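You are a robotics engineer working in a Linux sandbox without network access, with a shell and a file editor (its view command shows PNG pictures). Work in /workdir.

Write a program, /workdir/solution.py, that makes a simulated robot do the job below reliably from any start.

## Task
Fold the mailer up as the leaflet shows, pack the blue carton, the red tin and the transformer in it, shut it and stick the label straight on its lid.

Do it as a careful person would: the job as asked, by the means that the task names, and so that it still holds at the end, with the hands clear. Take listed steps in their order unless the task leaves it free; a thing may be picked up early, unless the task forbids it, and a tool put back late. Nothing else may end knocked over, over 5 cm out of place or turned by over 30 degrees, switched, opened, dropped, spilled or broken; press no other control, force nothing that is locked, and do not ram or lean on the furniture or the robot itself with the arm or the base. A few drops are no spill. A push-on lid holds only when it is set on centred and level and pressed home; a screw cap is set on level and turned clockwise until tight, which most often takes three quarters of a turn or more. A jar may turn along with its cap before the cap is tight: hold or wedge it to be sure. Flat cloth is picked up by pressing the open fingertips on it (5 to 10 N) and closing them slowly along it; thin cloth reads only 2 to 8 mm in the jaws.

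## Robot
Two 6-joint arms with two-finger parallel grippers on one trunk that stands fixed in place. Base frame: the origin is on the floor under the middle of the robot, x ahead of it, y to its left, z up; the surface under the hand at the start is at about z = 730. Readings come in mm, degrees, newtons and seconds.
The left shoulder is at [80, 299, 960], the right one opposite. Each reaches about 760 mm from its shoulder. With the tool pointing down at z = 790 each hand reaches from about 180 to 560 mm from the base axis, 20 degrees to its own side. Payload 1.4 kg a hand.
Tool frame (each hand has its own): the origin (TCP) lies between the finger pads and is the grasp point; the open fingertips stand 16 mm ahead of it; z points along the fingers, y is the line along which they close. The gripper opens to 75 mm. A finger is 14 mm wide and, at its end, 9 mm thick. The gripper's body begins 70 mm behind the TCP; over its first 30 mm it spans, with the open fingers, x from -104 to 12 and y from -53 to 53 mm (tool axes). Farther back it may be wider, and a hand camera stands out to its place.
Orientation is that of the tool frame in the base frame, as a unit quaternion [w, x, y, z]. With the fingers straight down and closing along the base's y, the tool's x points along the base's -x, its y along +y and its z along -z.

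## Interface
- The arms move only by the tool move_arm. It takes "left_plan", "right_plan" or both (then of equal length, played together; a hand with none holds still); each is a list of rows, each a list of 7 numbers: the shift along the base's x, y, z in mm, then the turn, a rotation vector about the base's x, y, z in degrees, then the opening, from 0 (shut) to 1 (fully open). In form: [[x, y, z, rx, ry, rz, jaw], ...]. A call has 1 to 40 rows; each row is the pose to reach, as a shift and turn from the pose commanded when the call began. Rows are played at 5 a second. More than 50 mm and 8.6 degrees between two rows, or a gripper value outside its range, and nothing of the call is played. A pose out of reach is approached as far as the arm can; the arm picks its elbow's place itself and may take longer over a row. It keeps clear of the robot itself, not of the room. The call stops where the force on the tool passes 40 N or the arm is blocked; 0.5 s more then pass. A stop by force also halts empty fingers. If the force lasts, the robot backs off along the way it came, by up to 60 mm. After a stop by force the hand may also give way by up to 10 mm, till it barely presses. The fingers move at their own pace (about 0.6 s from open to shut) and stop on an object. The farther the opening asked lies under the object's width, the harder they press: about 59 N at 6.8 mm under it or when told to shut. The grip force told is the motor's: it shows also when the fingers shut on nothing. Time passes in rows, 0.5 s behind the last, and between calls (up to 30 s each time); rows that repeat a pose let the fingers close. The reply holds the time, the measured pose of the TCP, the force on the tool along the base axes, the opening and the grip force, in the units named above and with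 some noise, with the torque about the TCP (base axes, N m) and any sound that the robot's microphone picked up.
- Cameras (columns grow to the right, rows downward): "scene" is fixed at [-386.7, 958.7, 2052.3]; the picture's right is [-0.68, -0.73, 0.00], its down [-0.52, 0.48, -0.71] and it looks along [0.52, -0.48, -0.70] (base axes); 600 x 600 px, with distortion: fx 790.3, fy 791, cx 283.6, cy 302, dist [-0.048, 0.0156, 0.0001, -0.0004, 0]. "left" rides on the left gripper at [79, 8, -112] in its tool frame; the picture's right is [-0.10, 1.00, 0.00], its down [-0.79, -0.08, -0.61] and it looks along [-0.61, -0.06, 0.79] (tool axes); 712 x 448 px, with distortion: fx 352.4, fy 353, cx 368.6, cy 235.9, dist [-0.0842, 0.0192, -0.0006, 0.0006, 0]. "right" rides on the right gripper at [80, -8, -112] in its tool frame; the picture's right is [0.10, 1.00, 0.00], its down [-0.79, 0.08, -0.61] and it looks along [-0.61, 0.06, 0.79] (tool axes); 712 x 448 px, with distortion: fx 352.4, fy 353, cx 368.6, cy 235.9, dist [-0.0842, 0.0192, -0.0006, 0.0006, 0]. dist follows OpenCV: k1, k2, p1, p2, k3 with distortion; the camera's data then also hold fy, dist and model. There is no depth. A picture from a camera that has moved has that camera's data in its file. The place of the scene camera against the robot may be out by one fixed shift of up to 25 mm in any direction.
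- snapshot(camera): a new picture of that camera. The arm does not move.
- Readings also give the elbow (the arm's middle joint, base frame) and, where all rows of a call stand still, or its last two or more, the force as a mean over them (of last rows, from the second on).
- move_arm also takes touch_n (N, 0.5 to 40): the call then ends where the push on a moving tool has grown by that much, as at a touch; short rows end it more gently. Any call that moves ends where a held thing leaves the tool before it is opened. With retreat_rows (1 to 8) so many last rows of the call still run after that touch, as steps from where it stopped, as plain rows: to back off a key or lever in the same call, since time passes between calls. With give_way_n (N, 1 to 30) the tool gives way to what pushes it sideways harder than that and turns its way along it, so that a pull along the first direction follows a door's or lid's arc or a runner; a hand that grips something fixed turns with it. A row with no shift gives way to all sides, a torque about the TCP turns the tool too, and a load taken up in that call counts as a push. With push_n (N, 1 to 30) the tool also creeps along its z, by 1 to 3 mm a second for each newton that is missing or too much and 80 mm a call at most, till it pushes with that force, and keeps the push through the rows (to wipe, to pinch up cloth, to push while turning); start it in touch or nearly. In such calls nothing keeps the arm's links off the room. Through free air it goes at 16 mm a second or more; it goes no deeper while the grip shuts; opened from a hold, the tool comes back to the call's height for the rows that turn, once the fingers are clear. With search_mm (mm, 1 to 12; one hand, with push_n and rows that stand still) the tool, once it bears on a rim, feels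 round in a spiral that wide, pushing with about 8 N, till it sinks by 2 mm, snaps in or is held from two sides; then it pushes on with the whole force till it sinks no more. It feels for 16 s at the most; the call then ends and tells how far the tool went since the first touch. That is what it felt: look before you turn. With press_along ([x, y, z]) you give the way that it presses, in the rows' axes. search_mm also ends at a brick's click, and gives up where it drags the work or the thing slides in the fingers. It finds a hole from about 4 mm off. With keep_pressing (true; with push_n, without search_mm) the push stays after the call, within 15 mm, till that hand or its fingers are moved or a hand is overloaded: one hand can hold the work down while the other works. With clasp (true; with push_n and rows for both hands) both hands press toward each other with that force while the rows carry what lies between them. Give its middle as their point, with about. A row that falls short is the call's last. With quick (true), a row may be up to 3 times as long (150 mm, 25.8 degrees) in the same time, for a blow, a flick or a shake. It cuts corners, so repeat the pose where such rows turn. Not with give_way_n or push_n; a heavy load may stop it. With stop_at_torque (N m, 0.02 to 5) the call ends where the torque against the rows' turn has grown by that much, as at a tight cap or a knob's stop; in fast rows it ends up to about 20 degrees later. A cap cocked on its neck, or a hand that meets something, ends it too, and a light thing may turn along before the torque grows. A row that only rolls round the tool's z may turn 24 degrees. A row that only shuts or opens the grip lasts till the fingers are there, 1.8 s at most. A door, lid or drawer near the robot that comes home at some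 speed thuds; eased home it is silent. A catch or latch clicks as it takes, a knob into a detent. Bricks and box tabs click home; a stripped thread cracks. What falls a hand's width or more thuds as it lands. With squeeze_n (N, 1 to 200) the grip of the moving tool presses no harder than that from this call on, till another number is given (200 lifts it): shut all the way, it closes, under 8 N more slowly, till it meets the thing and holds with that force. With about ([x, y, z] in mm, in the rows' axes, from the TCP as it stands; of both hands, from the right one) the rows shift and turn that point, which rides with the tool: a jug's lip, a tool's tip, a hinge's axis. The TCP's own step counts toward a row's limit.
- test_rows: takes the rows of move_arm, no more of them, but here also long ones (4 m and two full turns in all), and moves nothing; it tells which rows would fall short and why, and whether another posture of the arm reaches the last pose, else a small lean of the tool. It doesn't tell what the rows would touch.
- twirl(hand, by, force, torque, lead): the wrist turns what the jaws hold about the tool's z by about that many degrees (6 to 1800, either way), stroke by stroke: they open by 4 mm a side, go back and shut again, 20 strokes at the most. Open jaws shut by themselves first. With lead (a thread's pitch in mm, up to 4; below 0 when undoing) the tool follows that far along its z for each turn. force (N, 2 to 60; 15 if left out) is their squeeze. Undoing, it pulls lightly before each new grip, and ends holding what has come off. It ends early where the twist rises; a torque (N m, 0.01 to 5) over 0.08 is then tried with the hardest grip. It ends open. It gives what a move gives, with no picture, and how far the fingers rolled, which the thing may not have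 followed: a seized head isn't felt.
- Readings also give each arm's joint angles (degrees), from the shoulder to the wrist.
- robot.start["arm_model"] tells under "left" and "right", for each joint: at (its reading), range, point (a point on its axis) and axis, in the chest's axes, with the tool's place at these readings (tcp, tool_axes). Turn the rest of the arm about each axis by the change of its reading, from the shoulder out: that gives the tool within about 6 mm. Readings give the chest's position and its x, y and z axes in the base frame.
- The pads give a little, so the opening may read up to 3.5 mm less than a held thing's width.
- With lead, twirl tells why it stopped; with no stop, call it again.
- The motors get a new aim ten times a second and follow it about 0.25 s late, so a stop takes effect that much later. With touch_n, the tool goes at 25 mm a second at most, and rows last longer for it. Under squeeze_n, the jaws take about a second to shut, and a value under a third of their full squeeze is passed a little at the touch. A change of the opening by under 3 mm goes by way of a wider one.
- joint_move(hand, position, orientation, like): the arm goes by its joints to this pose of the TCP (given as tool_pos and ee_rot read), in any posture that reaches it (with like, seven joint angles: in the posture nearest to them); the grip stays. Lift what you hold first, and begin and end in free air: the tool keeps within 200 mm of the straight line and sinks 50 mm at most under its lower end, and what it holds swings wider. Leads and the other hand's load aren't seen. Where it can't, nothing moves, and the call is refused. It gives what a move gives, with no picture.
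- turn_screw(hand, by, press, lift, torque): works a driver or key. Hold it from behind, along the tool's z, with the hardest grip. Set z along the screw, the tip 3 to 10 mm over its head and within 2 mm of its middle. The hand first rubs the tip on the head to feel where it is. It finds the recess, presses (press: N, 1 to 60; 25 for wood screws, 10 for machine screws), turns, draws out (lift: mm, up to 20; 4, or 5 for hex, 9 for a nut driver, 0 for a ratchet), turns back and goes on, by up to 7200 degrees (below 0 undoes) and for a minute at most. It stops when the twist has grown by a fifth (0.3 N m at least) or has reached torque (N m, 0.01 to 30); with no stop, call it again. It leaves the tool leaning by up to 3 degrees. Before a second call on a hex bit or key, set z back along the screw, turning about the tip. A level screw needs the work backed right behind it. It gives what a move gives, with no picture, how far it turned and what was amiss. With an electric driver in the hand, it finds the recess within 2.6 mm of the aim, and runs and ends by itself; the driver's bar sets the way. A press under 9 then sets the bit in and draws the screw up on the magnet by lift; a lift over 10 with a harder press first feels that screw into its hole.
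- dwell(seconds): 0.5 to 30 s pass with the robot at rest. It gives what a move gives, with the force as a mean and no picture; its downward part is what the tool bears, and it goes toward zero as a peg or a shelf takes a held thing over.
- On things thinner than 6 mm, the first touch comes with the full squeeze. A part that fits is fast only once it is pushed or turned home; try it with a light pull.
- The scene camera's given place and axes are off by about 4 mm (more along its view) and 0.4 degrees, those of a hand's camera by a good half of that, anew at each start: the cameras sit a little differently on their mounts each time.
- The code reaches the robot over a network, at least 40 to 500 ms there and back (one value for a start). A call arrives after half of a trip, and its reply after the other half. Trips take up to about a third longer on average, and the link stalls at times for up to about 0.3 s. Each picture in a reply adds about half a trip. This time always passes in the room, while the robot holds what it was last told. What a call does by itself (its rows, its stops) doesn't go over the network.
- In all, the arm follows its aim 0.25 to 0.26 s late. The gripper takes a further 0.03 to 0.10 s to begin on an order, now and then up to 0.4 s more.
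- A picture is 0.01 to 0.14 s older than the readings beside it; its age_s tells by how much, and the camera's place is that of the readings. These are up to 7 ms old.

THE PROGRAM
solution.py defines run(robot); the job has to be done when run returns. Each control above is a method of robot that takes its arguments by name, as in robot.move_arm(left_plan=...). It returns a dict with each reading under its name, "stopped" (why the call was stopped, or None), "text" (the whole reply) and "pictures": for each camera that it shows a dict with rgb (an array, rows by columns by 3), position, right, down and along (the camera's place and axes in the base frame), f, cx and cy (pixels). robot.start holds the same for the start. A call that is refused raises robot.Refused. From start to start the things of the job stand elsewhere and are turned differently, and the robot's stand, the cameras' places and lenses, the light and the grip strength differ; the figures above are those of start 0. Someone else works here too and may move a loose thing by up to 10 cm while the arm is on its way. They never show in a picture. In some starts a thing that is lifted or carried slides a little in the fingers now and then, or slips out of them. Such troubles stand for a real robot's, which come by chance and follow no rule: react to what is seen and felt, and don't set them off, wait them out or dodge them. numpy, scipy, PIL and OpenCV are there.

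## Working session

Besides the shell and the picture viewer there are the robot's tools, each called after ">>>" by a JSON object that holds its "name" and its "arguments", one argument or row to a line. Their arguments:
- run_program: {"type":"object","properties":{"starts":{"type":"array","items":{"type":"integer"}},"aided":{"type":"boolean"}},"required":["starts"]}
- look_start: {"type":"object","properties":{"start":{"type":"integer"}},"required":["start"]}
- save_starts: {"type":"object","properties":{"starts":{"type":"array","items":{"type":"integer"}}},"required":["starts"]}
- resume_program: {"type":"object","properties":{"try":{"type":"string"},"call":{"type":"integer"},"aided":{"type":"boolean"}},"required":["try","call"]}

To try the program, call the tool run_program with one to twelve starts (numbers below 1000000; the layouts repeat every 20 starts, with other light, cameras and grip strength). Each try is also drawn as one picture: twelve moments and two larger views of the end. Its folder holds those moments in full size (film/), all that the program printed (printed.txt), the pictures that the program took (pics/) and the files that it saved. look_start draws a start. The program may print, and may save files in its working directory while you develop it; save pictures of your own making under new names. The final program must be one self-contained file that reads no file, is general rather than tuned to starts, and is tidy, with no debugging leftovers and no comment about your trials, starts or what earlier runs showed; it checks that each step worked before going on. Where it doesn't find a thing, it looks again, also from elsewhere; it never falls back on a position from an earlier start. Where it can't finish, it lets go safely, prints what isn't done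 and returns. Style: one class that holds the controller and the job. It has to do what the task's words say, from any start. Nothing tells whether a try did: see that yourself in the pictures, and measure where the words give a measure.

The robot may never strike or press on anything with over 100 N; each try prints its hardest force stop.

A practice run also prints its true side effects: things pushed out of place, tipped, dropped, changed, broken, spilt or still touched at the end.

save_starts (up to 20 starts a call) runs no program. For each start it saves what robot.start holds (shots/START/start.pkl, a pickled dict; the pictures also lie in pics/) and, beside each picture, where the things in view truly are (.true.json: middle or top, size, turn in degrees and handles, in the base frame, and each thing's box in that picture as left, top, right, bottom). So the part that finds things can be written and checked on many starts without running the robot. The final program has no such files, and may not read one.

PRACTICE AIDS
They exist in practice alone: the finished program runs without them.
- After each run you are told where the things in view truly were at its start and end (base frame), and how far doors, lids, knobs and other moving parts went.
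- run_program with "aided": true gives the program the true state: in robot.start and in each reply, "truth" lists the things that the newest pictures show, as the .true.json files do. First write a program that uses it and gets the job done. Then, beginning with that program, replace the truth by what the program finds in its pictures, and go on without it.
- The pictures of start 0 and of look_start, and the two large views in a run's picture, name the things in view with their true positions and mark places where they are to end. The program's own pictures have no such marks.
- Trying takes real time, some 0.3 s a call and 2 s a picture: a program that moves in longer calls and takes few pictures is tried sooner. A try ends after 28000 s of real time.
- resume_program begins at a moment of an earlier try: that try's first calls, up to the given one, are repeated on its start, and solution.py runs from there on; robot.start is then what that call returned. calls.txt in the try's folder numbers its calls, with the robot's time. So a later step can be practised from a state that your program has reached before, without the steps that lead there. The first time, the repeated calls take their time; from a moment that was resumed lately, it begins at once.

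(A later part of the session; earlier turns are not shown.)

```bash
cd /workdir; cat src/d_fold.py
```

```text
    # ---- holding and feeling

    def check(self, holds, otherwise):
        if not holds:
            raise self.Failed(otherwise)

    def has_card(self, hand):
        return 0.7 < self.width(hand) < 6

    def hold_down(self, hand, place, rot, over, force=22, level=CARD):
        """Presses on a lying panel with the shut fingers."""
        corner = min(((x, y, TIP) for x in (-6, 7) for y in (-7.5, 7.5)), key=lambda p: (rot @ p)[2])

        def tip(z, share=0.0):
            return self.at([*place, level + z], rot, 0, corner, (0, 0, -share * force))

        depth = 2
        self.reach(hand, [tip(z) for z in (over, 20, 12, 5, 2, -1)] + [tip(-depth, 0.7)], hold=1)
        for _ in range(4):
            missing = force - self.state[hand + "_wrist_force"][2]
            if missing < 4:
                break
            depth += missing / 5
            self.go(hand, [tip(-depth, 0.7)], step=2, hold=1)

    def hold_floor(self, hand):
        self.hold_down(hand, (-41, 47 * SIDE[hand]), self.tilt(-2, 21 * SIDE[hand], -86 * SIDE[hand]), 128)

    def leave_floor(self, hand):
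        here = self.here(hand)
        self.go(hand, [self.moved(here, [4 * (z > 0), SIDE[hand] * y, z]) for y, z in ((0, 0), (0, 20), (25, 90), (110, 130))])

    def feel_board(self, hand, at_height, on_tool):
        """The height at which a fingertip's corner meets the board."""
        self.go(hand, [at_height(6)])
        for z in np.arange(0, -8, -1.5):
            self.go(hand, [at_height(z)], step=2, hold=1)
            if self.state[hand + "_wrist_force"][2] > 4.5:
                break
        return self.fingertip(hand, on_tool)[2]

    def overshoot(self, hand):
        """How far the fingertips stand beyond their waypoint, in the mailer's axes."""
        (pos, rot), goal = self.pose(hand), self.goal[hand]
        return (pos - goal.pos + TIP * (rot - goal.rot)[:, 2]) @ self.turn(z=self.box[2])

    def follow(self, hand):
        """Takes the mailer to be where the hand that holds it has got to."""
        self.box[:2] = self.placed(self.overshoot(hand))[:2]
        self.goal[hand] = None

    # ---- front and back wall

    def front_grip(self, front, jaw=0.0, back=0.0, out=0.0, centred=False):
        """The right hand at the front wall's edge. Past the wrist's reach the jaws open and one finger presses on."""
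        over = max(0, front - 122)
        jaw = max(jaw, 3 + 0.45 * over if over else 0)
        point = self.on("front", {"back": back, "front": front}, (-103.5 - 0.7 * out, 25 - 0.7 * out, 0), lying="back")
        return self.at(point + [0.1 * over, 0, 0], self.tilt(back + front - over - 90, -52, 90), jaw,
                       (0, max(CARD, 0 if centred else jaw) / 2, TIP), np.array([6.75, 0, -13.5]) * min(1, over / 20))

    def ear_grip(self, back, jaw=0.0, tool=None, out=0.0, centred=False):
        """The left hand at the flat left ear of the back wall, which it turns the wall by."""
        tool = back if tool is None else tool
        over = max(0, tool - 122)
        jaw = max(jaw, 3 + 0.45 * over if over else 0)
        centred = centred or not jaw
        point = self.on("left back ear", {"back": back}, (101, 108 + out, centred * CARD / 2))
        return self.at(point - [0.1 * over, 0, 0], self.tilt(90 - tool + over, 32, 90), jaw,
                       (0, 0 if centred else -jaw / 2, TIP), np.array([-4, 0, -6]) * min(1, over / 8))

    def lift_floor(self):
        """With the back wall held down, rolls the floor up by the front edge; ends with that edge pinched.

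        A first small lift leaves the edge a little off the board, and tells where it gives under the finger."""
        low, high, corner = self.tilt(-4, -34, 90), self.tilt(-27.3, -36, 71.7), (7, WIDE / 2, TIP)

        def flat(x, z, force=0.0):
            return self.at([x, 20, z], low, WIDE, corner, (force, 0, 0))

        def lifted(angle, share=1.0, sink=0.0):
            point = self.on("front", {"back": angle, "front": angle / 4}, (sink - 117.5, 20, 0), lying="back")
            return self.at(point + [1 + give * np.interp(angle, [40, 75], [1, 0]), 0, board - 2],
                           self.blend(low, high, (angle - 25) / 35), WIDE, corner,
                           (share * np.interp(angle, [20, 45, 65], [7, 5, 2]), 0, 0))

        self.reach("right", [flat(-110, 70), flat(-121, 30)])
        board, give = self.feel_board("right", lambda z: flat(-121, z), corner), 0
        self.go("right", [flat(-121, board - 1)] + [flat(-116, board - 1, 7)] * 2 + [lifted(a) for a in (2, 5, 10, 16, 16)], step=10)
        give = self.overshoot("right")[0]
        if give > 11:
            self.go("right", [flat(-110, 70)])
            return False
        self.go("right", [lifted(a) for a in (19, 22, 22, 15, 8)] + [flat(-119, 4), flat(-122, 2), flat(-122, board - 2.5)], hold=1)
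        self.go("right", [flat(-121, board - 1)] + [flat(give - 116, board - 1, 7)] * 2 + [lifted(a) for a in (2, 5, 10, 16)], step=10)
        self.go("right", [lifted(a, 1, max(0, a - 62)) for a in (22, 28, 34, 41, 48, 56, 64, 70, 76, 82)])
        self.wait(5)
        self.go("right", [lifted(a, 0.3, 20) for a in (70, 60, 50)])
        self.go("right", [self.front_grip(3, jaw, back=52) for jaw in (WIDE, 45, 19)])
        self.go("right", [self.front_grip(3, back=52)], hold=3)
        return self.has_card("right")

    def make_room(self):
        """Pushes a blank that lies close to the robot outward, by the near edges of its inner walls."""
        way = min(NEAREST - self.box[0], 28)
        corner = {hand: (7, 7.5 * SIDE[hand], TIP) for hand in HANDS}

        def tip(hand, x, z):
            return self.at([x, SIDE[hand] * 185, z], self.tilt(3, 8 * SIDE[hand], -90 * SIDE[hand]), 0, corner[hand])

        if way > 4:
            self.move({h: self.via(h, tip(h, 0, 0).rot) + [tip(h, -62, 90), tip(h, -62, 20)] for h in HANDS})
            board = {h: self.feel_board(h, lambda z: tip(h, -62, z), corner[h]) for h in HANDS}
            self.both(lambda h: [tip(h, -62, board[h]), tip(h, way - 53, board[h]), tip(h, way - 60, 4), tip(h, way - 62, 40)], step=8)
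            self.box[0] += way
            self.locate()

    def raise_front(self):
        for _ in range(3):
            self.make_room()
            self.hold_down("left", (95, 70), self.tilt(16, 37.2, -100.4), 78)
            lifted = any(self.lift_floor() for _ in range(3))
            here = self.here("left")
            self.go("left", [here, self.moved(here, back=30), self.moved(here, [-45, 70, 50], back=35)])
            if lifted:
                break
            self.locate(("back", "lid"))
        self.check(lifted, "the front edge could not be lifted")
        path = [self.front_grip(front, back=back) for back, front in ((45, 12), (35, 28), (25, 45), (15, 63), (6, 80), (0, 90))]
        self.box[0] = min(self.box[0], self.home[0] + 4)
        self.go("right", path + [self.front_grip(a) for a in (92, 100, 112, 122)], hold=1)
        self.follow("right")
        self.go("right", [self.front_grip(a) for a in (127, 132, 138, 144, 149)], hold=1)
        self.wait(8)
        self.go("right", [self.front_grip(a, 16.5) for a in (144, 138, 130, 123, 115, 107, 99)]
                + [self.front_grip(88, 16.5, centred=True)])
        self.go("right", [self.front_grip(88, jaw, centred=True) for jaw in (7.5, 0)], hold=2)
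        self.folds.update(front=84, back=40)
        self.check(self.has_card("right"), "the front wall did not stay in the hand")

    def raise_back(self):
        beside = self.ear_grip(40, WIDE, 80, out=60, centred=True)
        self.reach("left", [self.moved(beside, [0, 0, 60])]
                   + [self.ear_grip(45, 56, 77, out, centred=True) for out in (40, 0)], hold=1)
        self.go("left", [self.ear_grip(back, jaw, max(75, back)) for back, jaw in (
            (40, 45), (50, 34), (60, 22.5), (70, 15), (80, 9), (82, 0))], hold=3)
        self.check(self.has_card("left"), "the back wall's ear was missed")
        self.go("right", [self.front_grip(88, jaw, out=out, centred=True) for jaw, out in (
            (7.5, 0), (16.5, 0), (16.5, 50), (16.5, 110))] + [self.parked("right")])
        self.go("left", [self.ear_grip(a) for a in (90, 100, 111, 122)], hold=1)
        self.follow("left")
        self.go("left", [self.ear_grip(a) for a in (127, 132, 138, 143)], hold=1)
        self.wait(8)
        self.go("left", [self.ear_grip(a, 16.5) for a in (138, 130, 123, 114, 105, 96)]
                + [self.ear_grip(a, jaw, out=out, centred=True) for a, jaw, out in ((85, 22.5, 0), (80, 30, 0), (80, 30, 70))])
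        self.folds.update(back=74)
        self.locate(("front", "back", "lid"))
        self.check(self.folds["front"] > 70 and self.folds["back"] > 55, "the front and back wall do not stand")

    # ---- side walls

    def fold_ear(self, hand, wall):
        """Sweeps an ear in with the pad of one finger, well past square so that it stays in.

        The jaws answer sooner than the arm, so their orders trail by a waypoint, or the finger would slip off the ear's tip."""
        ear, side, end = f"{hand} {wall} ear", SIDE[hand], 1 if wall == "back" else -1
        opening, postures = EAR_SWEEP[ear]

        def sweep(angle, share=1.0, up=0.0, jaw=None):
            folds = {**self.folds, ear: angle}
            gap = np.interp(angle, [20, 90, 102, 114], [opening, 10, 10, 0])
            point = end * np.interp(angle, [0, 70, 100, 150], [71, 79, 80, 78]), side * 136, -4.5
            rot = self.tilt(*(np.interp(angle, (-8, 40, 90, 150), column) for column in zip(*postures)))
            return self.at(self.on(ear, folds, point) + [0, 0, up], rot, gap if jaw is None else jaw,
                           (0, -end * (gap / 2 + 3.75), 14),
                           share * np.interp(angle, [0, 20, 160], [0, 1.5, 2.5]) * self.normal(ear, folds))

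        start = sweep(-8 if wall == "back" else -14, 0)
        self.reach(hand, [self.moved(start, [end * x, side * y, z]) for x, y, z in (
            (5, 42, 95), (10, 30, 35), (10, 8, 8), (0, 0, 0))])
        path = [sweep(a) for a in (0, 10, 20, 32, 45, 60, 75, 90, 102, 114, 126, 138, 155)]
        self.go(hand, [now._replace(jaw=before.jaw) for before, now in zip([start] + path, path)], hold=18)
        up = -10 if hand == "left" else 0
        back = [sweep(a, share, up * k, 0) for a, share, k in (
            (140, 0.5, 0.2), (125, 0.3, 0.7), (110, 0.1, 1), (95, 0, 1), (78, 0, 1), (78, 0, 1), (78, 0, 1))]
        self.go(hand, back + [self.moved(back[-1], [-8, side * 25, 10]), self.moved(back[-1], [-10, side * 45, 60])])
        self.folds[ear] = 91

    def secure_ear(self, hand, wall):
        """Folds an ear in, again if need be, till the hand's camera sees that it no longer stands out."""
        ear = f"{hand} {wall} ear"
        for _ in range(3):
            self.fold_ear(hand, wall)
            self.reach(hand, [self.lookout(hand)], hold=1)
            if self.support([self.look(hand)], {ear: 90}, {ear: 5}) > 0:
                return
            self.folds[ear] = 15
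            self.leave_floor(OTHER[hand])
            self.locate(("front", "back", "lid", ear))
            self.hold_floor(OTHER[hand])
        raise self.Failed(f"the {ear} did not stay in")

    def slide_out(self):
        """Squares the mailer up by its front wall, far enough from the robot for the wrists to have room."""
        def grip(front, jaw=0.0, out=0.0):
            return self.front_grip(front, jaw, out=out, centred=True)

        self.reach("right", [grip(88, 34, 110), grip(86, 34, 50), grip(86, 34), grip(88, 22.5), grip(88, 11), grip(88)], hold=3)
        self.check(self.has_card("right"), "the front wall was missed")
        self.box = np.array([max(352, self.home[0]), self.home[1], 0])
        self.go("right", [self.moved(grip(90), [0, 0, 3])], step=8, hold=2)
        self.go("right", [grip(90, 7.5), grip(90, 16.5), grip(90, 16.5, 50), grip(90, 16.5, 110)])

    def side_folds(self, hand, outer, top, inner):
        return {hand + " outer": outer, hand + " top": top, hand + " inner": inner}

    def at_edge(self, hand, y, z, force=0.0):
        """The shut fingers beside a lying side, with their inner corner at this distance from the middle and this height."""
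        side = SIDE[hand]
        return self.at([-6, side * y, z], self.tilt(-16, 2 * side, 0), 0, (7, -7.5 * side, TIP), (0, -side * force, 0))

    def crease_side(self, hand):
        """Lifts the side's far edge by friction, so that it stays up far enough for a finger to get under it."""
        side, tip = SIDE[hand], partial(self.at_edge, hand)

        def edge(outer, top, inner, force=5.0, sink=1.5):
            point = self.on(hand + " inner", self.side_folds(hand, outer, top, inner), (0, side * 215.6, CARD / 2))
            return tip(side * point[1] - give, board + point[2] - CARD / 2 - sink, force)

        def catch():
            return [tip(221.5, board - 1)] + [tip(215 - give, board - 1, 5)] * 2 + [edge(1, 1, 1), edge(3, 3, 2), edge(5, 5, 4)]

        board, give = self.feel_board(hand, partial(tip, 222), (7, -7.5 * side, TIP)), 0
        self.go(hand, catch() + [edge(8, 7, 6)], step=10, hold=1)
        give = -side * self.overshoot(hand)[1] - 1.5
        if give > 9:
            return False
        self.go(hand, [tip(214, 15, 3), tip(220, 4), tip(223, 2), tip(223, board - 2.5)], hold=1)
        self.go(hand, catch() + [edge(7, 10, 7), edge(8, 20, 10, 4, 2.5), edge(8, 33, 12, 4, 3), edge(8, 48, 14, 3, 3)], step=10, hold=6)
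        self.go(hand, [edge(5, 38, 8, 1, 3), edge(0, 27, 2, 0, 3), tip(222, 26)], step=10)
        return True

    def rolling(self, hand, outer, curl, gap=0.0, out=0.0):
        """The inner finger on the inner wall as the side rises and curls in."""
        side, angle = SIDE[hand], outer + curl
        folds = self.side_folds(hand, outer, 0.75 * curl, 0.25 * curl)
        point = self.on(hand + " inner", folds, (-10, side * (158.5 + np.interp(angle, [36, 100, 240], [48, 38, 42])), -4.5))
        push = self.normal(hand + " inner", folds) * np.interp(angle, [30, 60, 130, 240], [0, 2, 2.5, 3])
        push[1] *= np.interp(angle, [100, 130], [1, 0])
        rot = self.turn(x=-side * np.interp(angle, [60, 130], [26, 30])) @ self.tilt(-np.interp(angle, [70, 170], [14, 19]), 0, 0)
        return self.at(point + [0, side * out, 0], rot, gap, (0, -side * (gap / 2 + 3.75), 12), push)

    def curl_side(self, hand):
        """Opens the jaws to straddle the outer wall, and curls the inner wall over."""
        self.go(hand, [self.rolling(hand, 85, 58, gap) for gap in (30, 44, 57)], step=12, hold=1)
        self.go(hand, [self.rolling(hand, 85, 72, 57), self.rolling(hand, 85, 90, 53.9)], step=12)

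    def closing(self, hand, curl, lean, depth, clear=1.0, force=2.5):
        """One finger outside the outer wall, the other on the inner wall as it swings down."""
        side, top = SIDE[hand], min(95, curl - 35)
        folds = self.side_folds(hand, 89, top, curl - top)
< truncated 31 characters >" inner", folds, (-12, side * (158.5 + depth), -4.2))
        if curl > 155:
            point[2] = max(point[2], 62.4 + depth * self.cos(curl) + 4.2 * self.sin(curl))
        span = 94.3 + clear - side * point[1]
        gap = span / self.cos(lean) if lean > 0 else span * self.cos(lean) - (59.8 - point[2]) * self.sin(lean)
        gap = np.clip(gap - 3.75, 0, WIDE)
        return self.at(point, self.turn(x=-side * lean) @ self.tilt(-21, 0, 0), gap, (0, -side * (gap / 2 + 3.75), 12),
                       self.normal(hand + " inner", folds) * [force, 0, force])

    def raise_side(self, hand):
        """Nudges aside what lies at the side's far edge, gets a finger under it and carries the side up till its outer wall stands."""
        def low(outer, by, out=0.0):
            return self.moved(self.rolling(hand, outer, 40, out=out), [0, 0, -by])

        self.reach(hand, [self.at_edge(hand, y, z) for y, z in ((205, 110), (205, 50), (205, 7), (238, 7), (222, 7))], step=20)
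        for _ in range(3):
            if self.crease_side(hand):
                self.go(hand, [low(-6, -10, 22), low(-6, 8, 22), low(-6, 8, 11)])
                self.go(hand, [low(0, 8, 3), low(8, 6), low(18, 4), low(32, 2)] + [self.rolling(hand, *angles) for angles in (
                    (46, 40), (60, 40), (75, 40), (84, 44), (85, 55, 18))], step=12)
                views = [self.look(h) for h in HANDS]
                if self.support(views, self.side_folds(hand, 83, 40, 15), self.side_folds(hand, 10, 20, 5)) > 0:
                    return
            self.go(hand, [self.moved(self.here(hand), [0, 20 * SIDE[hand], 50]), self.at_edge(hand, 222, 110), self.at_edge(hand, 222, 60)])
        raise self.Failed(f"the {hand} side did not come up")

    def square_walls(self):
        """The left hand pushes the front wall upright and holds the back wall so, which lowers the ears' tips."""
        rot, here = self.tilt(-2, 25, -86), self.here("left")

        def behind(front, up=0.0):
            return self.at(self.on("front", {"front": front}, (-105, 55, -4.5)) + [0, 0, up], rot, 0, (0, 3.75, 14))

        self.go("left", [here, self.moved(here, [8, 0, 20]), self.moved(here, [8, 20, 75]), behind(55, 45), behind(60)])
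        self.go("left", [behind(a) for a in (70, 80, 87, 92)], hold=1)
        self.go("left", [behind(80), behind(70), behind(66, 60), self.at([-50, 170, 150], rot)])
        self.reach("left", [self.moved(self.ear_grip(70, 60, 80, 60, centred=True), [0, 0, 60])]
                   + [self.ear_grip(72, 52, 80, out, centred=True) for out in (40, 0)], hold=1)
        self.go("left", [self.ear_grip(66, 34, 80), self.ear_grip(76, 19, 82), self.ear_grip(86, 9),
                         self.ear_grip(88), self.ear_grip(89)], hold=3)
        self.check(self.has_card("left"), "the back wall's ear was missed")

    def latch_side(self, hand):
        """Swings the inner wall down, squeezes it to the outer wall and draws it down till its tabs click."""
        self.go(hand, [self.closing(hand, *pose) for pose in (
            (102, 27, 42), (112, 22, 43), (124, 12, 45), (135, 3, 47), (146, -5, 49), (156, -10, 50))], step=12)
        home = self.closing(hand, 181, -9, 48, clear=0, force=0)
        shut = home._replace(jaw=0)
        self.clicked = False
        self.go(hand, [self.closing(hand, 164, -10, 50), self.closing(hand, 171, -10, 49), self.closing(hand, 177, -10, 48, -1),
                       home._replace(jaw=home.jaw - 2.25), shut], hold=4, squeeze_n=45)
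        self.go(hand, [shut], hold=4, squeeze_n=8)
        for depth, force in ((2, 5), (4, 9), (6, 12)):
            self.go(hand, [self.moved(shut, [0, 0, -depth])._replace(push=force * shut.rot[:, 2])], hold=2)
            if self.clicked:
                break
        self.go(hand, [self.here(hand, 0), self.here(hand, 26)], hold=2, squeeze_n=200)
        free = self.here(hand, 52)._replace(rot=self.turn(z=self.box[2]) @ self.tilt(-21, 0, 0))
        self.go(hand, [self.moved(free, [-5, 0, z]) for z in (8, 70, 110)])
        self.folds.update(self.side_folds(hand, 89, 82, 98), front=86, back=88)

    def seat_side(self, hand):
        """Checks that a rolled wall stands, and presses its top down level."""
        def above(z, force=0.0):
            return self.at([-18, SIDE[hand] * 88.5, z], self.tilt(-21, 0, 0), 0, (7, 0, TIP), (0, 0, -force))

        views = self.locate(("front", "back", "lid"))
        self.check(self.support(views, {}, self.side_folds(hand, 55, 60, 45)) > 0, f"the {hand} wall did not latch")
        self.reach(hand, [above(130), above(80)])
        lag = self.settle(hand, above(68), tries=2) * [1, 1, 0]
        self.go(hand, [self.moved(above(z, force), lag) for z, force in ((65, 0), (62, 0), (60, 8), (58, 14), (56, 20))], hold=4)
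        self.go(hand, [above(66), above(110)])
        self.check(self.clicked, f"the tabs of the {hand} wall did not click")
        self.folds.update(self.side_folds(hand, 89.5, 87, 93))

    def fold_right_ears(self):
        self.hold_floor("left")
        self.secure_ear("right", "back")
        self.leave_floor("left")
        self.slide_out()
        self.locate(("front", "back", "lid"))

    def fold_right_side(self):
        self.hold_floor("left")
        self.secure_ear("right", "front")
        self.raise_side("right")
        self.square_walls()
        self.curl_side("right")
        self.latch_side("right")
        self.go("left", [self.ear_grip(a, jaw, out=out, centred=True) for a, jaw, out in (
            (88, 11, 0), (87, 22.5, 0), (87, 30, 0), (87, 30, 70))])
        self.seat_side("right")

    def fold_left_side(self):
        self.hold_floor("right")
        for wall in ("back", "front"):
            self.secure_ear("left", wall)
        self.raise_side("left")
        self.curl_side("left")
        self.leave_floor("right")
        self.latch_side("left")
        self.seat_side("left")

    # ---- the lid

    def fold_wings(self):
        """Pinches both wings up, then squeezes them against the lid so that they stay square to it."""
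        def posture(hand):
            return self.tilt(0, 47, -90) if hand == "left" else self.tilt(0, -50, 90)

        def wing(hand, angle, x, y, z):
            return self.on(hand + " wing", {**self.folds, hand + " wing": angle}, (x, SIDE[hand] * y, z))

        def pinch(hand, angle, jaw=0.0, back=0.0):
            rot = self.turn(z=SIDE[hand] * angle) @ posture(hand)
            return self.moved(self.at(wing(hand, angle, 187.5, 118, CARD / 2), rot, jaw), back=back)

        def claw(hand, angle, force=0.0, gap=42.0, out=0.0):
            return self.at(wing(hand, angle, 185.5, 115, 0) + [0, SIDE[hand] * out, 0], posture(hand), gap,
                           (-6, -SIDE[hand] * gap / 2, TIP), (0, -SIDE[hand] * force, 0))

        def release(hand, gap, out=0.0):
            point = self.on("lid", self.folds, (185.5, SIDE[hand] * 56, -gap / 12)) + [0, SIDE[hand] * out, 0.4 * out]
            return self.at(point, posture(hand), gap, (-6, SIDE[hand] * gap / 2, TIP))

        self.both(lambda h: [pinch(h, 0, 45, back=70), pinch(h, 0, 45)], hold=1)
        self.both(lambda h: [pinch(h, 0, 22.5), pinch(h, 0)], hold=3)
        self.check(all(map(self.has_card, HANDS)), "a wing of the lid was missed")
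        self.both(lambda h: [pinch(h, angle) for angle in (15, 30, 45, 60, 72, 84)], hold=8)
        self.both(lambda h: [pinch(h, 70), pinch(h, 55), pinch(h, 48, 11), pinch(h, 46, 22.5), pinch(h, 46, 22.5, 50)])
        self.both(lambda h: [claw(h, 35, out=45), claw(h, 35, out=8)], hold=1)
        self.both(lambda h: [claw(h, *pose) for pose in ((45, 1), (60, 2), (75, 3), (90, 4), (105, 4))], step=12, hold=1)
        self.both(lambda h: [claw(h, *pose) for pose in ((118, 4, 36), (130, 3, 29), (141, 2.5, 23), (152, 2, 15.5 + 1.5 * SIDE[h]))],
                  step=12, hold=1)
        self.wait(2)
        self.both(lambda h: [release(h, *pose) for pose in ((30,), (50,), (70,), (70,), (70,), (70, 40), (70, 100))], step=20)
        self.folds.update({hand + " wing": 88 for hand in HANDS})
        views = self.locate(("lid", "flap"))
        self.check(all(self.support(views, {}, {hand + " wing": 45}) > 0 for hand in HANDS), "the lid's wings did not stay in")

    def bend_flap(self):
        """Pinches the tuck flap over and presses it on with the rear finger; tells whether it went down far enough."""
        def grip(flap, jaw=0.0, back=0.0):
            point = self.on("flap", {**self.folds, "flap": flap}, (276, -35, CARD / 2))
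            return self.moved(self.at(point, self.tilt(-flap, -54, 90), jaw, (0, 0, 12)), back=back)

        def press(flap, tool, force, jaw=60.0):
            point = self.on("flap", {**self.folds, "flap": flap}, (274, -35, 0))
            return self.at(point, self.tilt(-tool, -54, 90), jaw, (0, -jaw / 2, TIP), (0.27 * force, 0, -force))

        def height():
            return self.fingertip("right", (0, -30, TIP))[2]

        rest = self.folds["flap"]
        self.reach("right", [grip(rest, 50, back=70), grip(rest, 50)], hold=1)
        self.go("right", [grip(rest, 22.5), grip(rest)], hold=3)
        if not self.has_card("right"):
            self.go("right", [grip(rest, 50)] * 3 + [grip(rest, 50, back=70)])
            return False
        self.go("right", [grip(a) for a in (15, 30, 45, 60, 74) if a > rest], hold=1)
        self.go("right", [press(77, 74, force, jaw) for jaw, force in ((7.5, 3), (22.5, 4.5), (37.5, 4.5), (60, 4.5))], hold=1)
        self.go("right", [press(87, 68, 5), press(99, 62, 5.3), press(112, 56, 5.3)], hold=1)
        bears = height() > 150
        for force in np.arange(6, 13, 0.8):
            if height() > 168:
                self.go("right", [press(112, 56, force)], hold=1)
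        self.wait(4)
        bent = bears and height() < 168
        self.go("right", [press(100, 56, 3.5), press(80, 56, 1), press(58, 56, 0), self.moved(press(45, 52, 0), back=70)])
        self.folds["flap"] = 68 if bent else 36
        return bent

    def crease_flap(self):
        for _ in range(3):
            bent = self.bend_flap()
            self.locate(("lid",))
            if bent:
                return
        raise self.Failed("the tuck flap did not stay bent")

    def lid_folds(self, lid, flap=0.0):
        """The folds with the lid leaning this far from upright; it takes the back wall along at first."""
        back = np.interp(lid, [5, 35], [86.5, 91])
        return {"back": back, "lid": lid + 90 - back, "flap": flap}

    def on_flap(self, lid, flap, gap, push=(0, 0, 0), reach=38.0, slant=None):
        """The right hand astride the lid's ridge, with its front finger on the flap."""
        point = self.on("flap", self.lid_folds(lid, flap), (232 + reach, -25, 0))
        pitch = max(-30, lid - (slant or 90 - flap / 2))
        return self.at(point, self.turn(z=-5 - self.box[2]) @ self.tilt(-pitch, -66, 90), gap, (7, gap / 2, TIP), push)

    def on_lid(self, lid, force=0.0):
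        """The left hand's shut fingers on the lid."""
        folds = self.lid_folds(lid)
        return self.at(self.on("lid", folds, (204, 40, 0)), self.tilt(0, 40, -90), 0, (6, -5, TIP), force * self.normal("lid", folds))

    def lean_lid(self, rest):
        """Leans an upright lid by its flap, pressing down so that the mailer neither slides nor tips."""
        self.go("right", [self.on_flap(rest + lean, flap, 56, (-0.3 * force, 0, -force), slant=30 + lean)
                          for lean, flap, force in ((1, 66, 0.4), (6, 78, 2), (11, 85, 3), (16, 88, 3.3))], step=10, hold=1)
        self.go("right", [self.on_flap(lid, 88, 56, (0, 0, -3)) for lid in np.linspace(rest + 16, 48, 5)[1:]], step=10, hold=1)

    def tuck_flap(self):
        """The left hand bears on the lid while the right one pushes the flap in behind the front wall."""
        def pushed(lid, flap, reach=38.0):
            force = np.interp(flap, [55, 114], [0, 4]) * self.normal("flap", self.lid_folds(lid, flap))
            return self.on_flap(lid, flap, 68, force, reach)

        def borne(lid):
            return self.on_lid(lid, np.interp(lid - rest, [3, 40], [0, 2.3]))

        rest = self.folds["back"] + self.folds["lid"] - 90
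        leaned = rest < 32
        above = self.on_flap(rest, 30, 56, slant=30)
        self.reach("right", [self.moved(above, [0, -80, 30]), above])
        self.settle("right", self.on_flap(rest, 50 if leaned else 40, 56, slant=30))
        if leaned:
            self.lean_lid(rest)
        else:
            self.go("right", [pushed(rest, flap, 42) for flap in (50, 62, 75)], step=10)
        self.reach("left", [self.moved(self.on_lid(36), [0, 40, 50]), self.on_lid(36), self.on_lid(43)])
        self.go("left", [self.on_lid(48), borne(52)], step=8, hold=1)
        self.go("right", [pushed(52, flap) for flap in (88, 97, 106, 114)], step=10, hold=1)
        for steps in (((57, 38), (62, 38)), ((66, 35), (70, 29))):
            self.move({"left": [borne(lid) for lid, _ in steps], "right": [pushed(lid, 114, reach) for lid, reach in steps]},
                      step=10, hold=1)
        free = self.moved(self.on_flap(70, 80, 68, reach=29), [0, 0, 5])
        self.move({"left": [self.on_lid(74, 4)], "right": [free]}, step=10)
        self.go("right", [self.moved(free, [0, 0, 15], back=80)])

    def see_lid(self):
        """Looks how far the lid has gone; returns the views."""
        views = self.locate(("front",))
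        shapes = [{**self.folds, "lid": lid, "flap": 86 if lid > 70 else 65} for lid in (*range(3, 84, 8), 93)]
        self.folds = max(shapes, key=lambda folds: sum(self.likeness(view, self.box, folds) for view in views))
        if self.folds["lid"] < 70:
            self.box, self.folds, _ = self.fit_mailer(views, self.box, ("lid",))
        return views

    def press_lid(self, path, seconds):
        """Presses the lid down along a path of angles and forces, and leaves it free to rise again."""
        self.go("left", [self.on_lid(*pose) for pose in path], step=8, hold=1)
        self.wait(seconds)
        self.go("left", [self.on_lid(lid) for lid in (path[-1][0] - 5, 70, 50)] + [self.moved(self.on_lid(50), back=80)])

    def shut_lid(self):
        """Shuts the lid and sees that it stays. The flap holds it by its spring, so one that has let go is first bent back."""
        for force in (10, 14, 18, 18):
            if self.folds["lid"] > 45:
                self.reach("left", [self.moved(self.on_lid(42), back=80), self.on_lid(42)])
            if 45 < self.folds["lid"] < 70:
                self.press_lid([(60, 1), (72, 3), (83, 8)], 2)
                self.see_lid()
            if self.folds["lid"] < 70:
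                self.tuck_flap()
            self.press_lid([(83, 5), (87, 7), (93, force)], 6)
            self.folds.update(front=85, back=88, lid=93, flap=86)
            self.wait(30)
            self.see_lid()
            if self.folds["lid"] > 90:
                return
        raise self.Failed("the lid did not stay shut")
```

```bash
cd /workdir; cat src/b_core.py
```

```text
class Packer:
    """The controller of both arms and the job."""

    class Failed(Exception):
        """A step of the job could not be done."""

    def __init__(self, robot):
        self.robot = robot
        self.state = robot.start
        self.chest = np.array(robot.start["chest position"], float)
        self.model = {h: self.read_model(robot.start["arm_model"][h]) for h in HANDS}
        self.error = {h: np.zeros(21) for h in HANDS}
        self.command = {h: self.read_pose(h) for h in HANDS}
        self.jaw = dict.fromkeys(HANDS, WIDE)
        self.goal = dict.fromkeys(HANDS)
        self.drifted = False
        self.clicked = False
        self.balance = {h: self.white_balance(robot.start["pictures"][h]["rgb"]) for h in HANDS} | {"scene": np.ones(3)}
        self.goods = {}
        self.marks = self.outline_marks()
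        self.box = np.zeros(3)
        self.home = np.zeros(3)
        self.bench = 374.0
        self.folds = dict.fromkeys(PANELS, 0.0)

    # ---- geometry

    @staticmethod
    def sin(angle):
        return np.sin(np.radians(angle))

    @staticmethod
    def cos(angle):
        return np.cos(np.radians(angle))

    @staticmethod
    def unit(v):
        v = np.asarray(v, float)
        return v / (np.linalg.norm(v, axis=-1, keepdims=True) + 1e-12)

    @staticmethod
    def about(axis, radians):
        x, y, z = axis
        k = np.array([[0, -z, y], [z, 0, -x], [-y, x, 0]])
        return np.eye(3) + np.sin(radians) * k + (1 - np.cos(radians)) * k @ k

    def turn(self, x=0.0, y=0.0, z=0.0):
        return self.about(self.unit([x, y, z]), np.radians(np.linalg.norm([x, y, z])))

    @staticmethod
    def turn_between(a, b):
        """The rotation vector that takes orientation a to b."""
        return Rotation.from_matrix(b @ a.T).as_rotvec(degrees=True)

    def tilt(self, pitch, lean, yaw):
        """The tool pointing down, turned by yaw, then its rear end leant toward +y and pitched toward +x."""
        return self.turn(y=pitch) @ self.turn(x=-lean) @ self.turn(z=yaw) @ DOWN

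    def blend(self, start, end, share):
        return self.turn(*(np.clip(share, 0, 1) * self.turn_between(start, end))) @ start

    # ---- the mailer's shape

    def frames(self, folds):
        """Each panel's turn and shift in the mailer's frame."""
        frames = {"floor": (np.eye(3), np.zeros(3))}
        for name, panel in PANELS.items():
            if panel.parent:
                rot, shift = frames[panel.parent]
                fold = self.about(panel.axis, np.radians(folds.get(name, 0)))
                pivot = np.array([*panel.pivot, CARD / 2])
                frames[name] = rot @ fold, rot @ (pivot - fold @ pivot) + shift
        return frames

    def on(self, panel, folds, point, lying="floor"):
        """Where a point of the flat blank is at these folds, with one panel lying on the board."""
        frames = self.frames(folds)
        (rot, shift), (base, origin) = frames[panel], frames[lying]
        return (rot @ point + shift - origin) @ base

    def normal(self, panel, folds):
        """The direction in which a panel folds on."""
        return self.frames(folds)[panel][0][:, 2]

    def placed(self, points, box=None):
        """Points of the mailer's frame in the room."""
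        x, y, yaw = self.box if box is None else box
        return np.asarray(points, float) @ self.turn(z=yaw).T + [x, y, BOARD_Z]

    def local(self, points):
        """Points of the room in the mailer's frame."""
        return (points - self.placed([0, 0, 0])) @ self.turn(z=self.box[2])

    # ---- the arms' kinematics

    def read_model(self, model):
        return dict(
            at=np.radians(model["at"])[JOINTS], range=np.radians(model["range"])[JOINTS],
            point=np.array(model["point"])[JOINTS] + self.chest,
            axis=self.unit(np.array(model["axis"])[JOINTS]), tcp=np.array(model["tcp"]) + self.chest,
            axes=Rotation.from_matrix(np.array(model["tool_axes"]).T).as_matrix())

    def read_pose(self, hand):
        w, x, y, z = self.state[hand + "_ee_rot"]
        return np.array(self.state[hand + "_tool_pos"], float), Rotation.from_quat([x, y, z, w]).as_matrix()

    def chain(self, hand, q):
        """The tool's pose and each joint's point and axis at these angles."""
        model = self.model[hand]
        rot, shift, points, axes = np.eye(3), np.zeros(3), [], []
        for point, axis, angle in zip(model["point"], model["axis"], q - model["at"]):
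            point, axis = rot @ point + shift, rot @ axis
            step = self.about(axis, angle)
            rot, shift = step @ rot, step @ (shift - point) + point
            points.append(point)
            axes.append(axis)
        return rot @ model["tcp"] + shift, rot @ model["axes"], np.array(points), np.array(axes)

    def limits(self, hand, margin):
        return self.model[hand]["range"] + np.radians([margin, -margin])

    def solve(self, hand, pos, rot, q, offset=0.0, margin=0.0):
        """Joint angles for a pose, searched from q, and what is left of the error."""
        limits = self.limits(hand, margin)
        for _ in range(60):
            p, r, points, axes = self.chain(hand, q + offset)
            miss = np.r_[pos - p, np.radians(self.turn_between(r, rot)) * 200]
            if np.linalg.norm(miss) < 0.03:
                break
            jac = np.vstack([np.cross(axes, p - points).T, 200 * axes.T])
            free = ~(((q <= limits[:, 0]) & (jac.T @ miss < 0)) | ((q >= limits[:, 1]) & (jac.T @ miss > 0)))
            jac = jac * free
            step = np.linalg.solve(jac.T @ jac + 25 * np.eye(6), jac.T @ miss)
            q = np.clip(q + step * 0.3 / max(0.3, np.abs(step).max()), limits[:, 0], limits[:, 1])
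        return q, np.linalg.norm(miss)

    def joints(self, hand):
        q = np.radians(self.state[hand + "_joint angles"])[JOINTS]
        return self.solve(hand, *self.read_pose(hand), q)[0]

    def true_pose(self, hand, q, error=None):
        """Where the tool really is at these joint readings.

        The error holds the joints' offsets, the shift and lean of the arm's base, the shift and turn
        of the camera on its mount, and the shift of the fingertips."""
        error = self.error[hand] if error is None else error
        pos, rot = self.chain(hand, q + np.radians(error[:6]))[:2]
        base, lean = self.model[hand]["point"][0], self.turn(*error[9:12])
        return lean @ (pos + rot @ error[18:21] - base) + base + error[6:9], lean @ rot

    def true_joints(self, hand, pos, rot, q):
        """The joint readings at which the tool really has this pose, and the miss."""
        error = self.error[hand]
        base, lean = self.model[hand]["point"][0], self.turn(*error[9:12])
        pos = lean.T @ (pos - rot @ error[18:21] - base - error[6:9]) + base
        return self.solve(hand, pos, lean.T @ rot, q, np.radians(error[:6]), margin=1.5)

    def pose(self, hand):
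        return self.true_pose(hand, self.joints(hand))

    def aim(self, hand):
        """The true pose that the hand is now commanded to."""
        return self.true_pose(hand, self.solve(hand, *self.command[hand], self.joints(hand))[0])

    def fingertip(self, hand, on_tool=(0, 0, TIP)):
        """Where a point of the tool is, in the mailer's frame."""
        pos, rot = self.pose(hand)
        return self.local(pos + rot @ on_tool)

    def posture(self, hand, pos, rot):
        """The joint readings for a pose and how far they stay from their ends; below zero where it is out of reach."""
        q, miss = self.true_joints(hand, pos, rot, self.model[hand]["at"])
        limits = self.model[hand]["range"]
        return q, np.degrees(np.r_[q - limits[:, 0], limits[:, 1] - q, q[2] - np.radians(21)]).min() if miss < 0.5 else -5 - miss

    def width(self, hand):
        return self.state[hand + "_width"]

    # ---- motion

    def at(self, point, rot, jaw=0.0, on_tool=(0, 0, TIP), push=(0, 0, 0)):
        """The waypoint that puts a point of the tool at a point of the mailer's frame, pushing as told."""
        yaw = self.turn(z=self.box[2])
        return Waypoint(self.placed(point) - yaw @ rot @ on_tool, yaw @ rot, jaw, yaw @ push)

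    @staticmethod
    def moved(waypoint, shift=(0, 0, 0), back=0.0):
        """The waypoint shifted in the room and drawn back along the fingers."""
        return waypoint._replace(pos=waypoint.pos + shift - back * waypoint.rot[:, 2])

    def go(self, hand, path, **options):
        self.move({hand: path}, **options)

    def both(self, path_of, **options):
        self.move({hand: path_of(hand) for hand in HANDS}, **options)

    def move(self, paths, step=35.0, hold=0, **options):
        """Takes one hand or both through lists of waypoints, and then holds still for some rows."""
        last = {h: self.goal[h] or Waypoint(*self.aim(h), self.jaw[h]) for h in paths}
        joints = {h: self.joints(h) for h in paths}
        rows = []
        for k in range(max(map(len, paths.values()))):
            goal = {h: Waypoint(*path[min(k, len(path) - 1)]) for h, path in paths.items()}
            swings = {h: self.swing(h, last[h], goal[h], joints[h]) for h in paths}
            count = int(np.ceil(max(max(
                np.linalg.norm(goal[h].pos - last[h].pos) / step, swings[h][0] / 7,
                np.linalg.norm(goal[h].push - last[h].push) / 4, 0.5) for h in paths)))
            for share in np.arange(1, count + 1) / count:
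                row = {}
                for h in paths:
                    pos = last[h].pos + share * (goal[h].pos - last[h].pos)
                    push = last[h].push + share * (goal[h].push - last[h].push)
                    joints[h], miss = self.true_joints(h, pos, swings[h][1](share), joints[h])
                    if miss > 40:
                        raise self.Failed(f"the {h} hand cannot reach {np.round(pos)}")
                    row[h] = Waypoint(*self.chain(h, self.braced(h, joints[h], push))[:2], goal[h].jaw)
                rows.append(row)
            last = goal
        self.goal.update(last)
        self.play(rows + rows[-1:] * hold, **options)

    def swing(self, hand, start, goal, q):
        """How far the tool turns between two waypoints, and its orientation on the way.

        A wide turn follows the joints, so that the wrist takes the way round that it can."""
        turn = np.linalg.norm(self.turn_between(start.rot, goal.rot))
        if turn < 60:
            return turn, lambda share: self.blend(start.rot, goal.rot, share)
        end = self.posture(hand, goal.pos, goal.rot)[0]

        def between(share):
            return self.true_pose(hand, q + share * (end - q))[1] if share < 1 else goal.rot

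        return 10 * max(np.linalg.norm(self.turn_between(between(k / 10), between((k + 1) / 10)))
                        for k in range(10)), between

    def braced(self, hand, q, push):
        """The joint command under which the soft joints stay at q while the fingertips push."""
        pos, rot, points, axes = self.chain(hand, q)
        q = q + np.cross(axes, pos + TIP * rot[:, 2] - points) @ push / 1000 / STIFFNESS
        return np.clip(q, *self.limits(hand, 1.0).T)

    def spaced(self, rows):
        """The rows, with more between them where a step would be longer than the robot takes."""
        last, spaced = {h: Waypoint(*self.command[h], 0) for h in HANDS}, []
        for row in rows:
            count = int(max(max(np.linalg.norm(w.pos - last[h].pos) / 48,
                                np.linalg.norm(self.turn_between(last[h].rot, w.rot)) / 8.4) for h, w in row.items())) + 1
            spaced += [{h: Waypoint(last[h].pos + share * (w.pos - last[h].pos), self.blend(last[h].rot, w.rot, share), w.jaw)
                        for h, w in row.items()} for share in np.arange(1, count + 1) / count]
            last.update(row)
        return spaced

    def play(self, rows, **options):
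        """Plays rows of commanded poses, and goes on where card leaving the jaws, a slight shortfall or one jolt cuts a call."""
        cuts = 0
        while rows:
            rows = self.spaced(rows)
            part = rows[:40]
            self.state = self.robot.move_arm(**options, **{
                h + "_plan": [[float(v) for v in (*(row[h].pos - self.command[h][0]),
                                                  *self.turn_between(self.command[h][1], row[h].rot), row[h].jaw / WIDE)]
                              for row in part] for h in part[0]})
            text, stopped = self.state["text"], self.state["stopped"]
            self.clicked |= "click" in text
            short = re.search(r"short by ([\d.]+) mm", text)
            if not stopped and not short:
                for h, last in part[-1].items():
                    self.command[h], self.jaw[h] = last[:2], last.jaw
                rows = rows[40:]
                continue
            named = re.search(r"row (\d+)", text)
            cut = min(int(named[1]), len(part)) - 1 if named else len(part) - 1
            for h, last in part[cut].items():
                self.command[h], self.jaw[h] = last[:2], last.jaw
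            reset = [h for h in HANDS if stopped or f"{h} hand out of reach" in text]
            rows = [{**{h: Waypoint(*self.command[h], self.jaw[h]) for h in reset}, **row} for row in rows[cut:]]
            self.command.update({h: self.read_pose(h) for h in reset})
            harmless = "left the tool" in stopped if stopped else float(short[1]) < 15
            self.drifted, cuts = True, cuts + (1 if harmless else 5)
            if cuts > 8 or not (harmless or stopped):
                self.goal = dict.fromkeys(HANDS)
                raise self.Failed(stopped or "a pose was out of reach")
            rows = rows[1:] if short else rows

    def wait(self, seconds):
        self.state = self.robot.dwell(seconds=seconds)
        self.clicked |= "click" in self.state["text"]

    def resync(self):
        """After a stop, tells the robot anew which poses its free hands are commanded to."""
        for hand in HANDS * self.drifted:
            pos, rot = self.command[hand]
            try:
                self.state = self.robot.joint_move(
                    hand=hand, position=pos.tolist(), orientation=np.roll(Rotation.from_matrix(rot).as_quat(), 1).tolist(),
                    like=self.state[hand + "_joint angles"])
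            except self.robot.Refused:
                return
        self.drifted = False

    def settle(self, hand, goal, tolerance=0.6, tries=3):
        """Goes to a waypoint in free air, takes out what the soft joints leave of the way, and tells how much."""
        self.go(hand, [goal], hold=1)
        for _ in range(tries):
            now, aim = self.pose(hand), self.aim(hand)
            if np.linalg.norm(goal.pos - now[0]) < tolerance:
                break
            self.go(hand, [(aim[0] + 0.8 * (goal.pos - now[0]), aim[1], goal.jaw)], hold=1)
        return self.aim(hand)[0] - goal.pos

    def here(self, hand, jaw=None):
        return Waypoint(*self.pose(hand), self.jaw[hand] if jaw is None else jaw)

    def parked(self, hand):
        return Waypoint(np.array([270.0, SIDE[hand] * 330 + 30, 1000.0]), DOWN, self.jaw[hand])

    def via(self, hand, rot, jaw=0.0):
        """The way to a new orientation: a wide turn is made upright and well beside the mailer."""
        def upright(r):
            return self.about(self.unit(np.cross(r[:, 2], [0, 0, -1])), np.arccos(np.clip(-r[2, 2], -1, 1))) @ r

        now, then = upright(self.aim(hand)[1]), upright(rot)
        if np.linalg.norm(self.turn_between(now, then)) < 50:
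            return []
        beside = self.placed([0, SIDE[hand] * 245, 165])
        return [Waypoint(beside, now, jaw), Waypoint(beside, then, jaw)]

    def reach(self, hand, path, **options):
        self.go(hand, self.via(hand, path[0].rot, path[0].jaw) + path, **options)

    # ---- keeping clear

    def obstacles(self, but=None):
        """The furniture, the mailer's panels and the goods as boxes: orientations, middles and half sizes."""
        boxes = [(self.turn(z=self.home[2]), self.placed(np.add(low, high) / 2, self.home), np.subtract(high, low) / 2)
                 for low, high in FURNITURE]
        edge = [self.home[0], self.home[1] + self.bench, BOARD_Z]
        boxes += [(np.eye(3), np.mean(ends, 0), np.ptp(ends, 0) / 2) for ends in (SHELF, *np.add(BENCH, edge))]
        for name, (rot, shift) in self.frames(self.folds).items():
            low, high = np.min(PANELS[name].outline, 0), np.max(PANELS[name].outline, 0)
            boxes.append((self.turn(z=self.box[2]) @ rot, self.placed(rot @ [*(low + high) / 2, CARD / 2] + shift),
                          [*(high - low) / 2, 0 if name == "floor" else CARD]))
        boxes += [(self.attitude(pose), pose[:3], GOODS[name].half_size) for name, pose in self.goods.items() if name != but]
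        return [np.array(column) for column in zip(*boxes)]

    @staticmethod
    def gap(spheres, boxes):
        rots, middles, halves = boxes
        out = np.abs(np.einsum("sbi,bij->sbj", spheres[:, None, :3] - middles, rots)) - halves
        return np.min(np.linalg.norm(np.maximum(out, 0), axis=2) + np.minimum(out.max(2), 0) - spheres[:, 3:])

    def room(self, hand, waypoint, boxes, load=0.0):
        """The least of the hand's distance to the boxes and of what its joints have left."""
        pos, rot, jaw = waypoint[:3]
        own = np.vstack([*((FINGER + [0, jaw / 2, 0, 0]) * [1, side, 1, 1] for side in (1, -1)), HAND, [*GRIP, load]])
        room = self.gap(np.c_[own[:, :3] @ rot.T + pos, own[:, 3]], boxes)
        if room < -8:
            return room - 50
        q, slack = self.posture(hand, pos, rot)
        tcp, axes, points, _ = self.chain(hand, q + np.radians(self.error[hand][:6]))
        motor = pos + rot @ WRIST + np.outer([1.2, 2], points[4] - tcp - axes @ WRIST)
        return min(room, self.gap(np.c_[motor, [36, 36]], boxes), slack + 1)

    @staticmethod
    def best(choices, room_of, enough=4.0):
        """The first choice with enough room, or else the roomiest."""
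        tried = []
        for choice in choices:
            tried.append((room_of(choice), choice))
            if tried[-1][0] >= enough:
                break
        return max(tried, key=lambda pair: pair[0])

    def travel(self, hand, goal, holding=None, **options):
        """Goes to a waypoint by the first of a few ways that is clear: straight, round the mailer's side, or over the top."""
        start, boxes = Waypoint(*self.aim(hand), goal.jaw), self.obstacles(holding)

        def aside(waypoint):
            x, y, z = self.local(waypoint.pos)
            return waypoint._replace(pos=self.placed([x, SIDE[hand] * max(SIDE[hand] * y, 250), max(z, 120)]))

        def above(waypoint, z):
            return self.moved(waypoint, [0, 0, max(0, BOARD_Z + z - waypoint.pos[2])])

        def room_of(way):
            rooms = [99]
            for a, b in zip([start] + way, way):
                turn, between = self.swing(hand, a, b, self.posture(hand, a.pos, a.rot)[0])
                count = int(max(np.linalg.norm(b.pos - a.pos) / 30, turn / 12)) + 1
                rooms += [self.room(hand, (a.pos + k / count * (b.pos - a.pos), between(k / count), goal.jaw), boxes, 34)
                          for k in range(1, count + 1)]
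            return min(rooms[:-1])

        middle = Waypoint((start.pos + goal.pos) / 2, self.blend(start.rot, goal.rot, 0.5), goal.jaw)
        ways = [[], [aside(middle)], [aside(start)], [aside(goal)], [aside(start), aside(goal)],
                *([above(start, z), above(goal, z)] for z in (170, 220, 280))]
        way = self.best(ways, lambda way: room_of(way + [goal]))[1]
        self.go(hand, [corner for corner in way for _ in range(3)] + [goal], **options)
```

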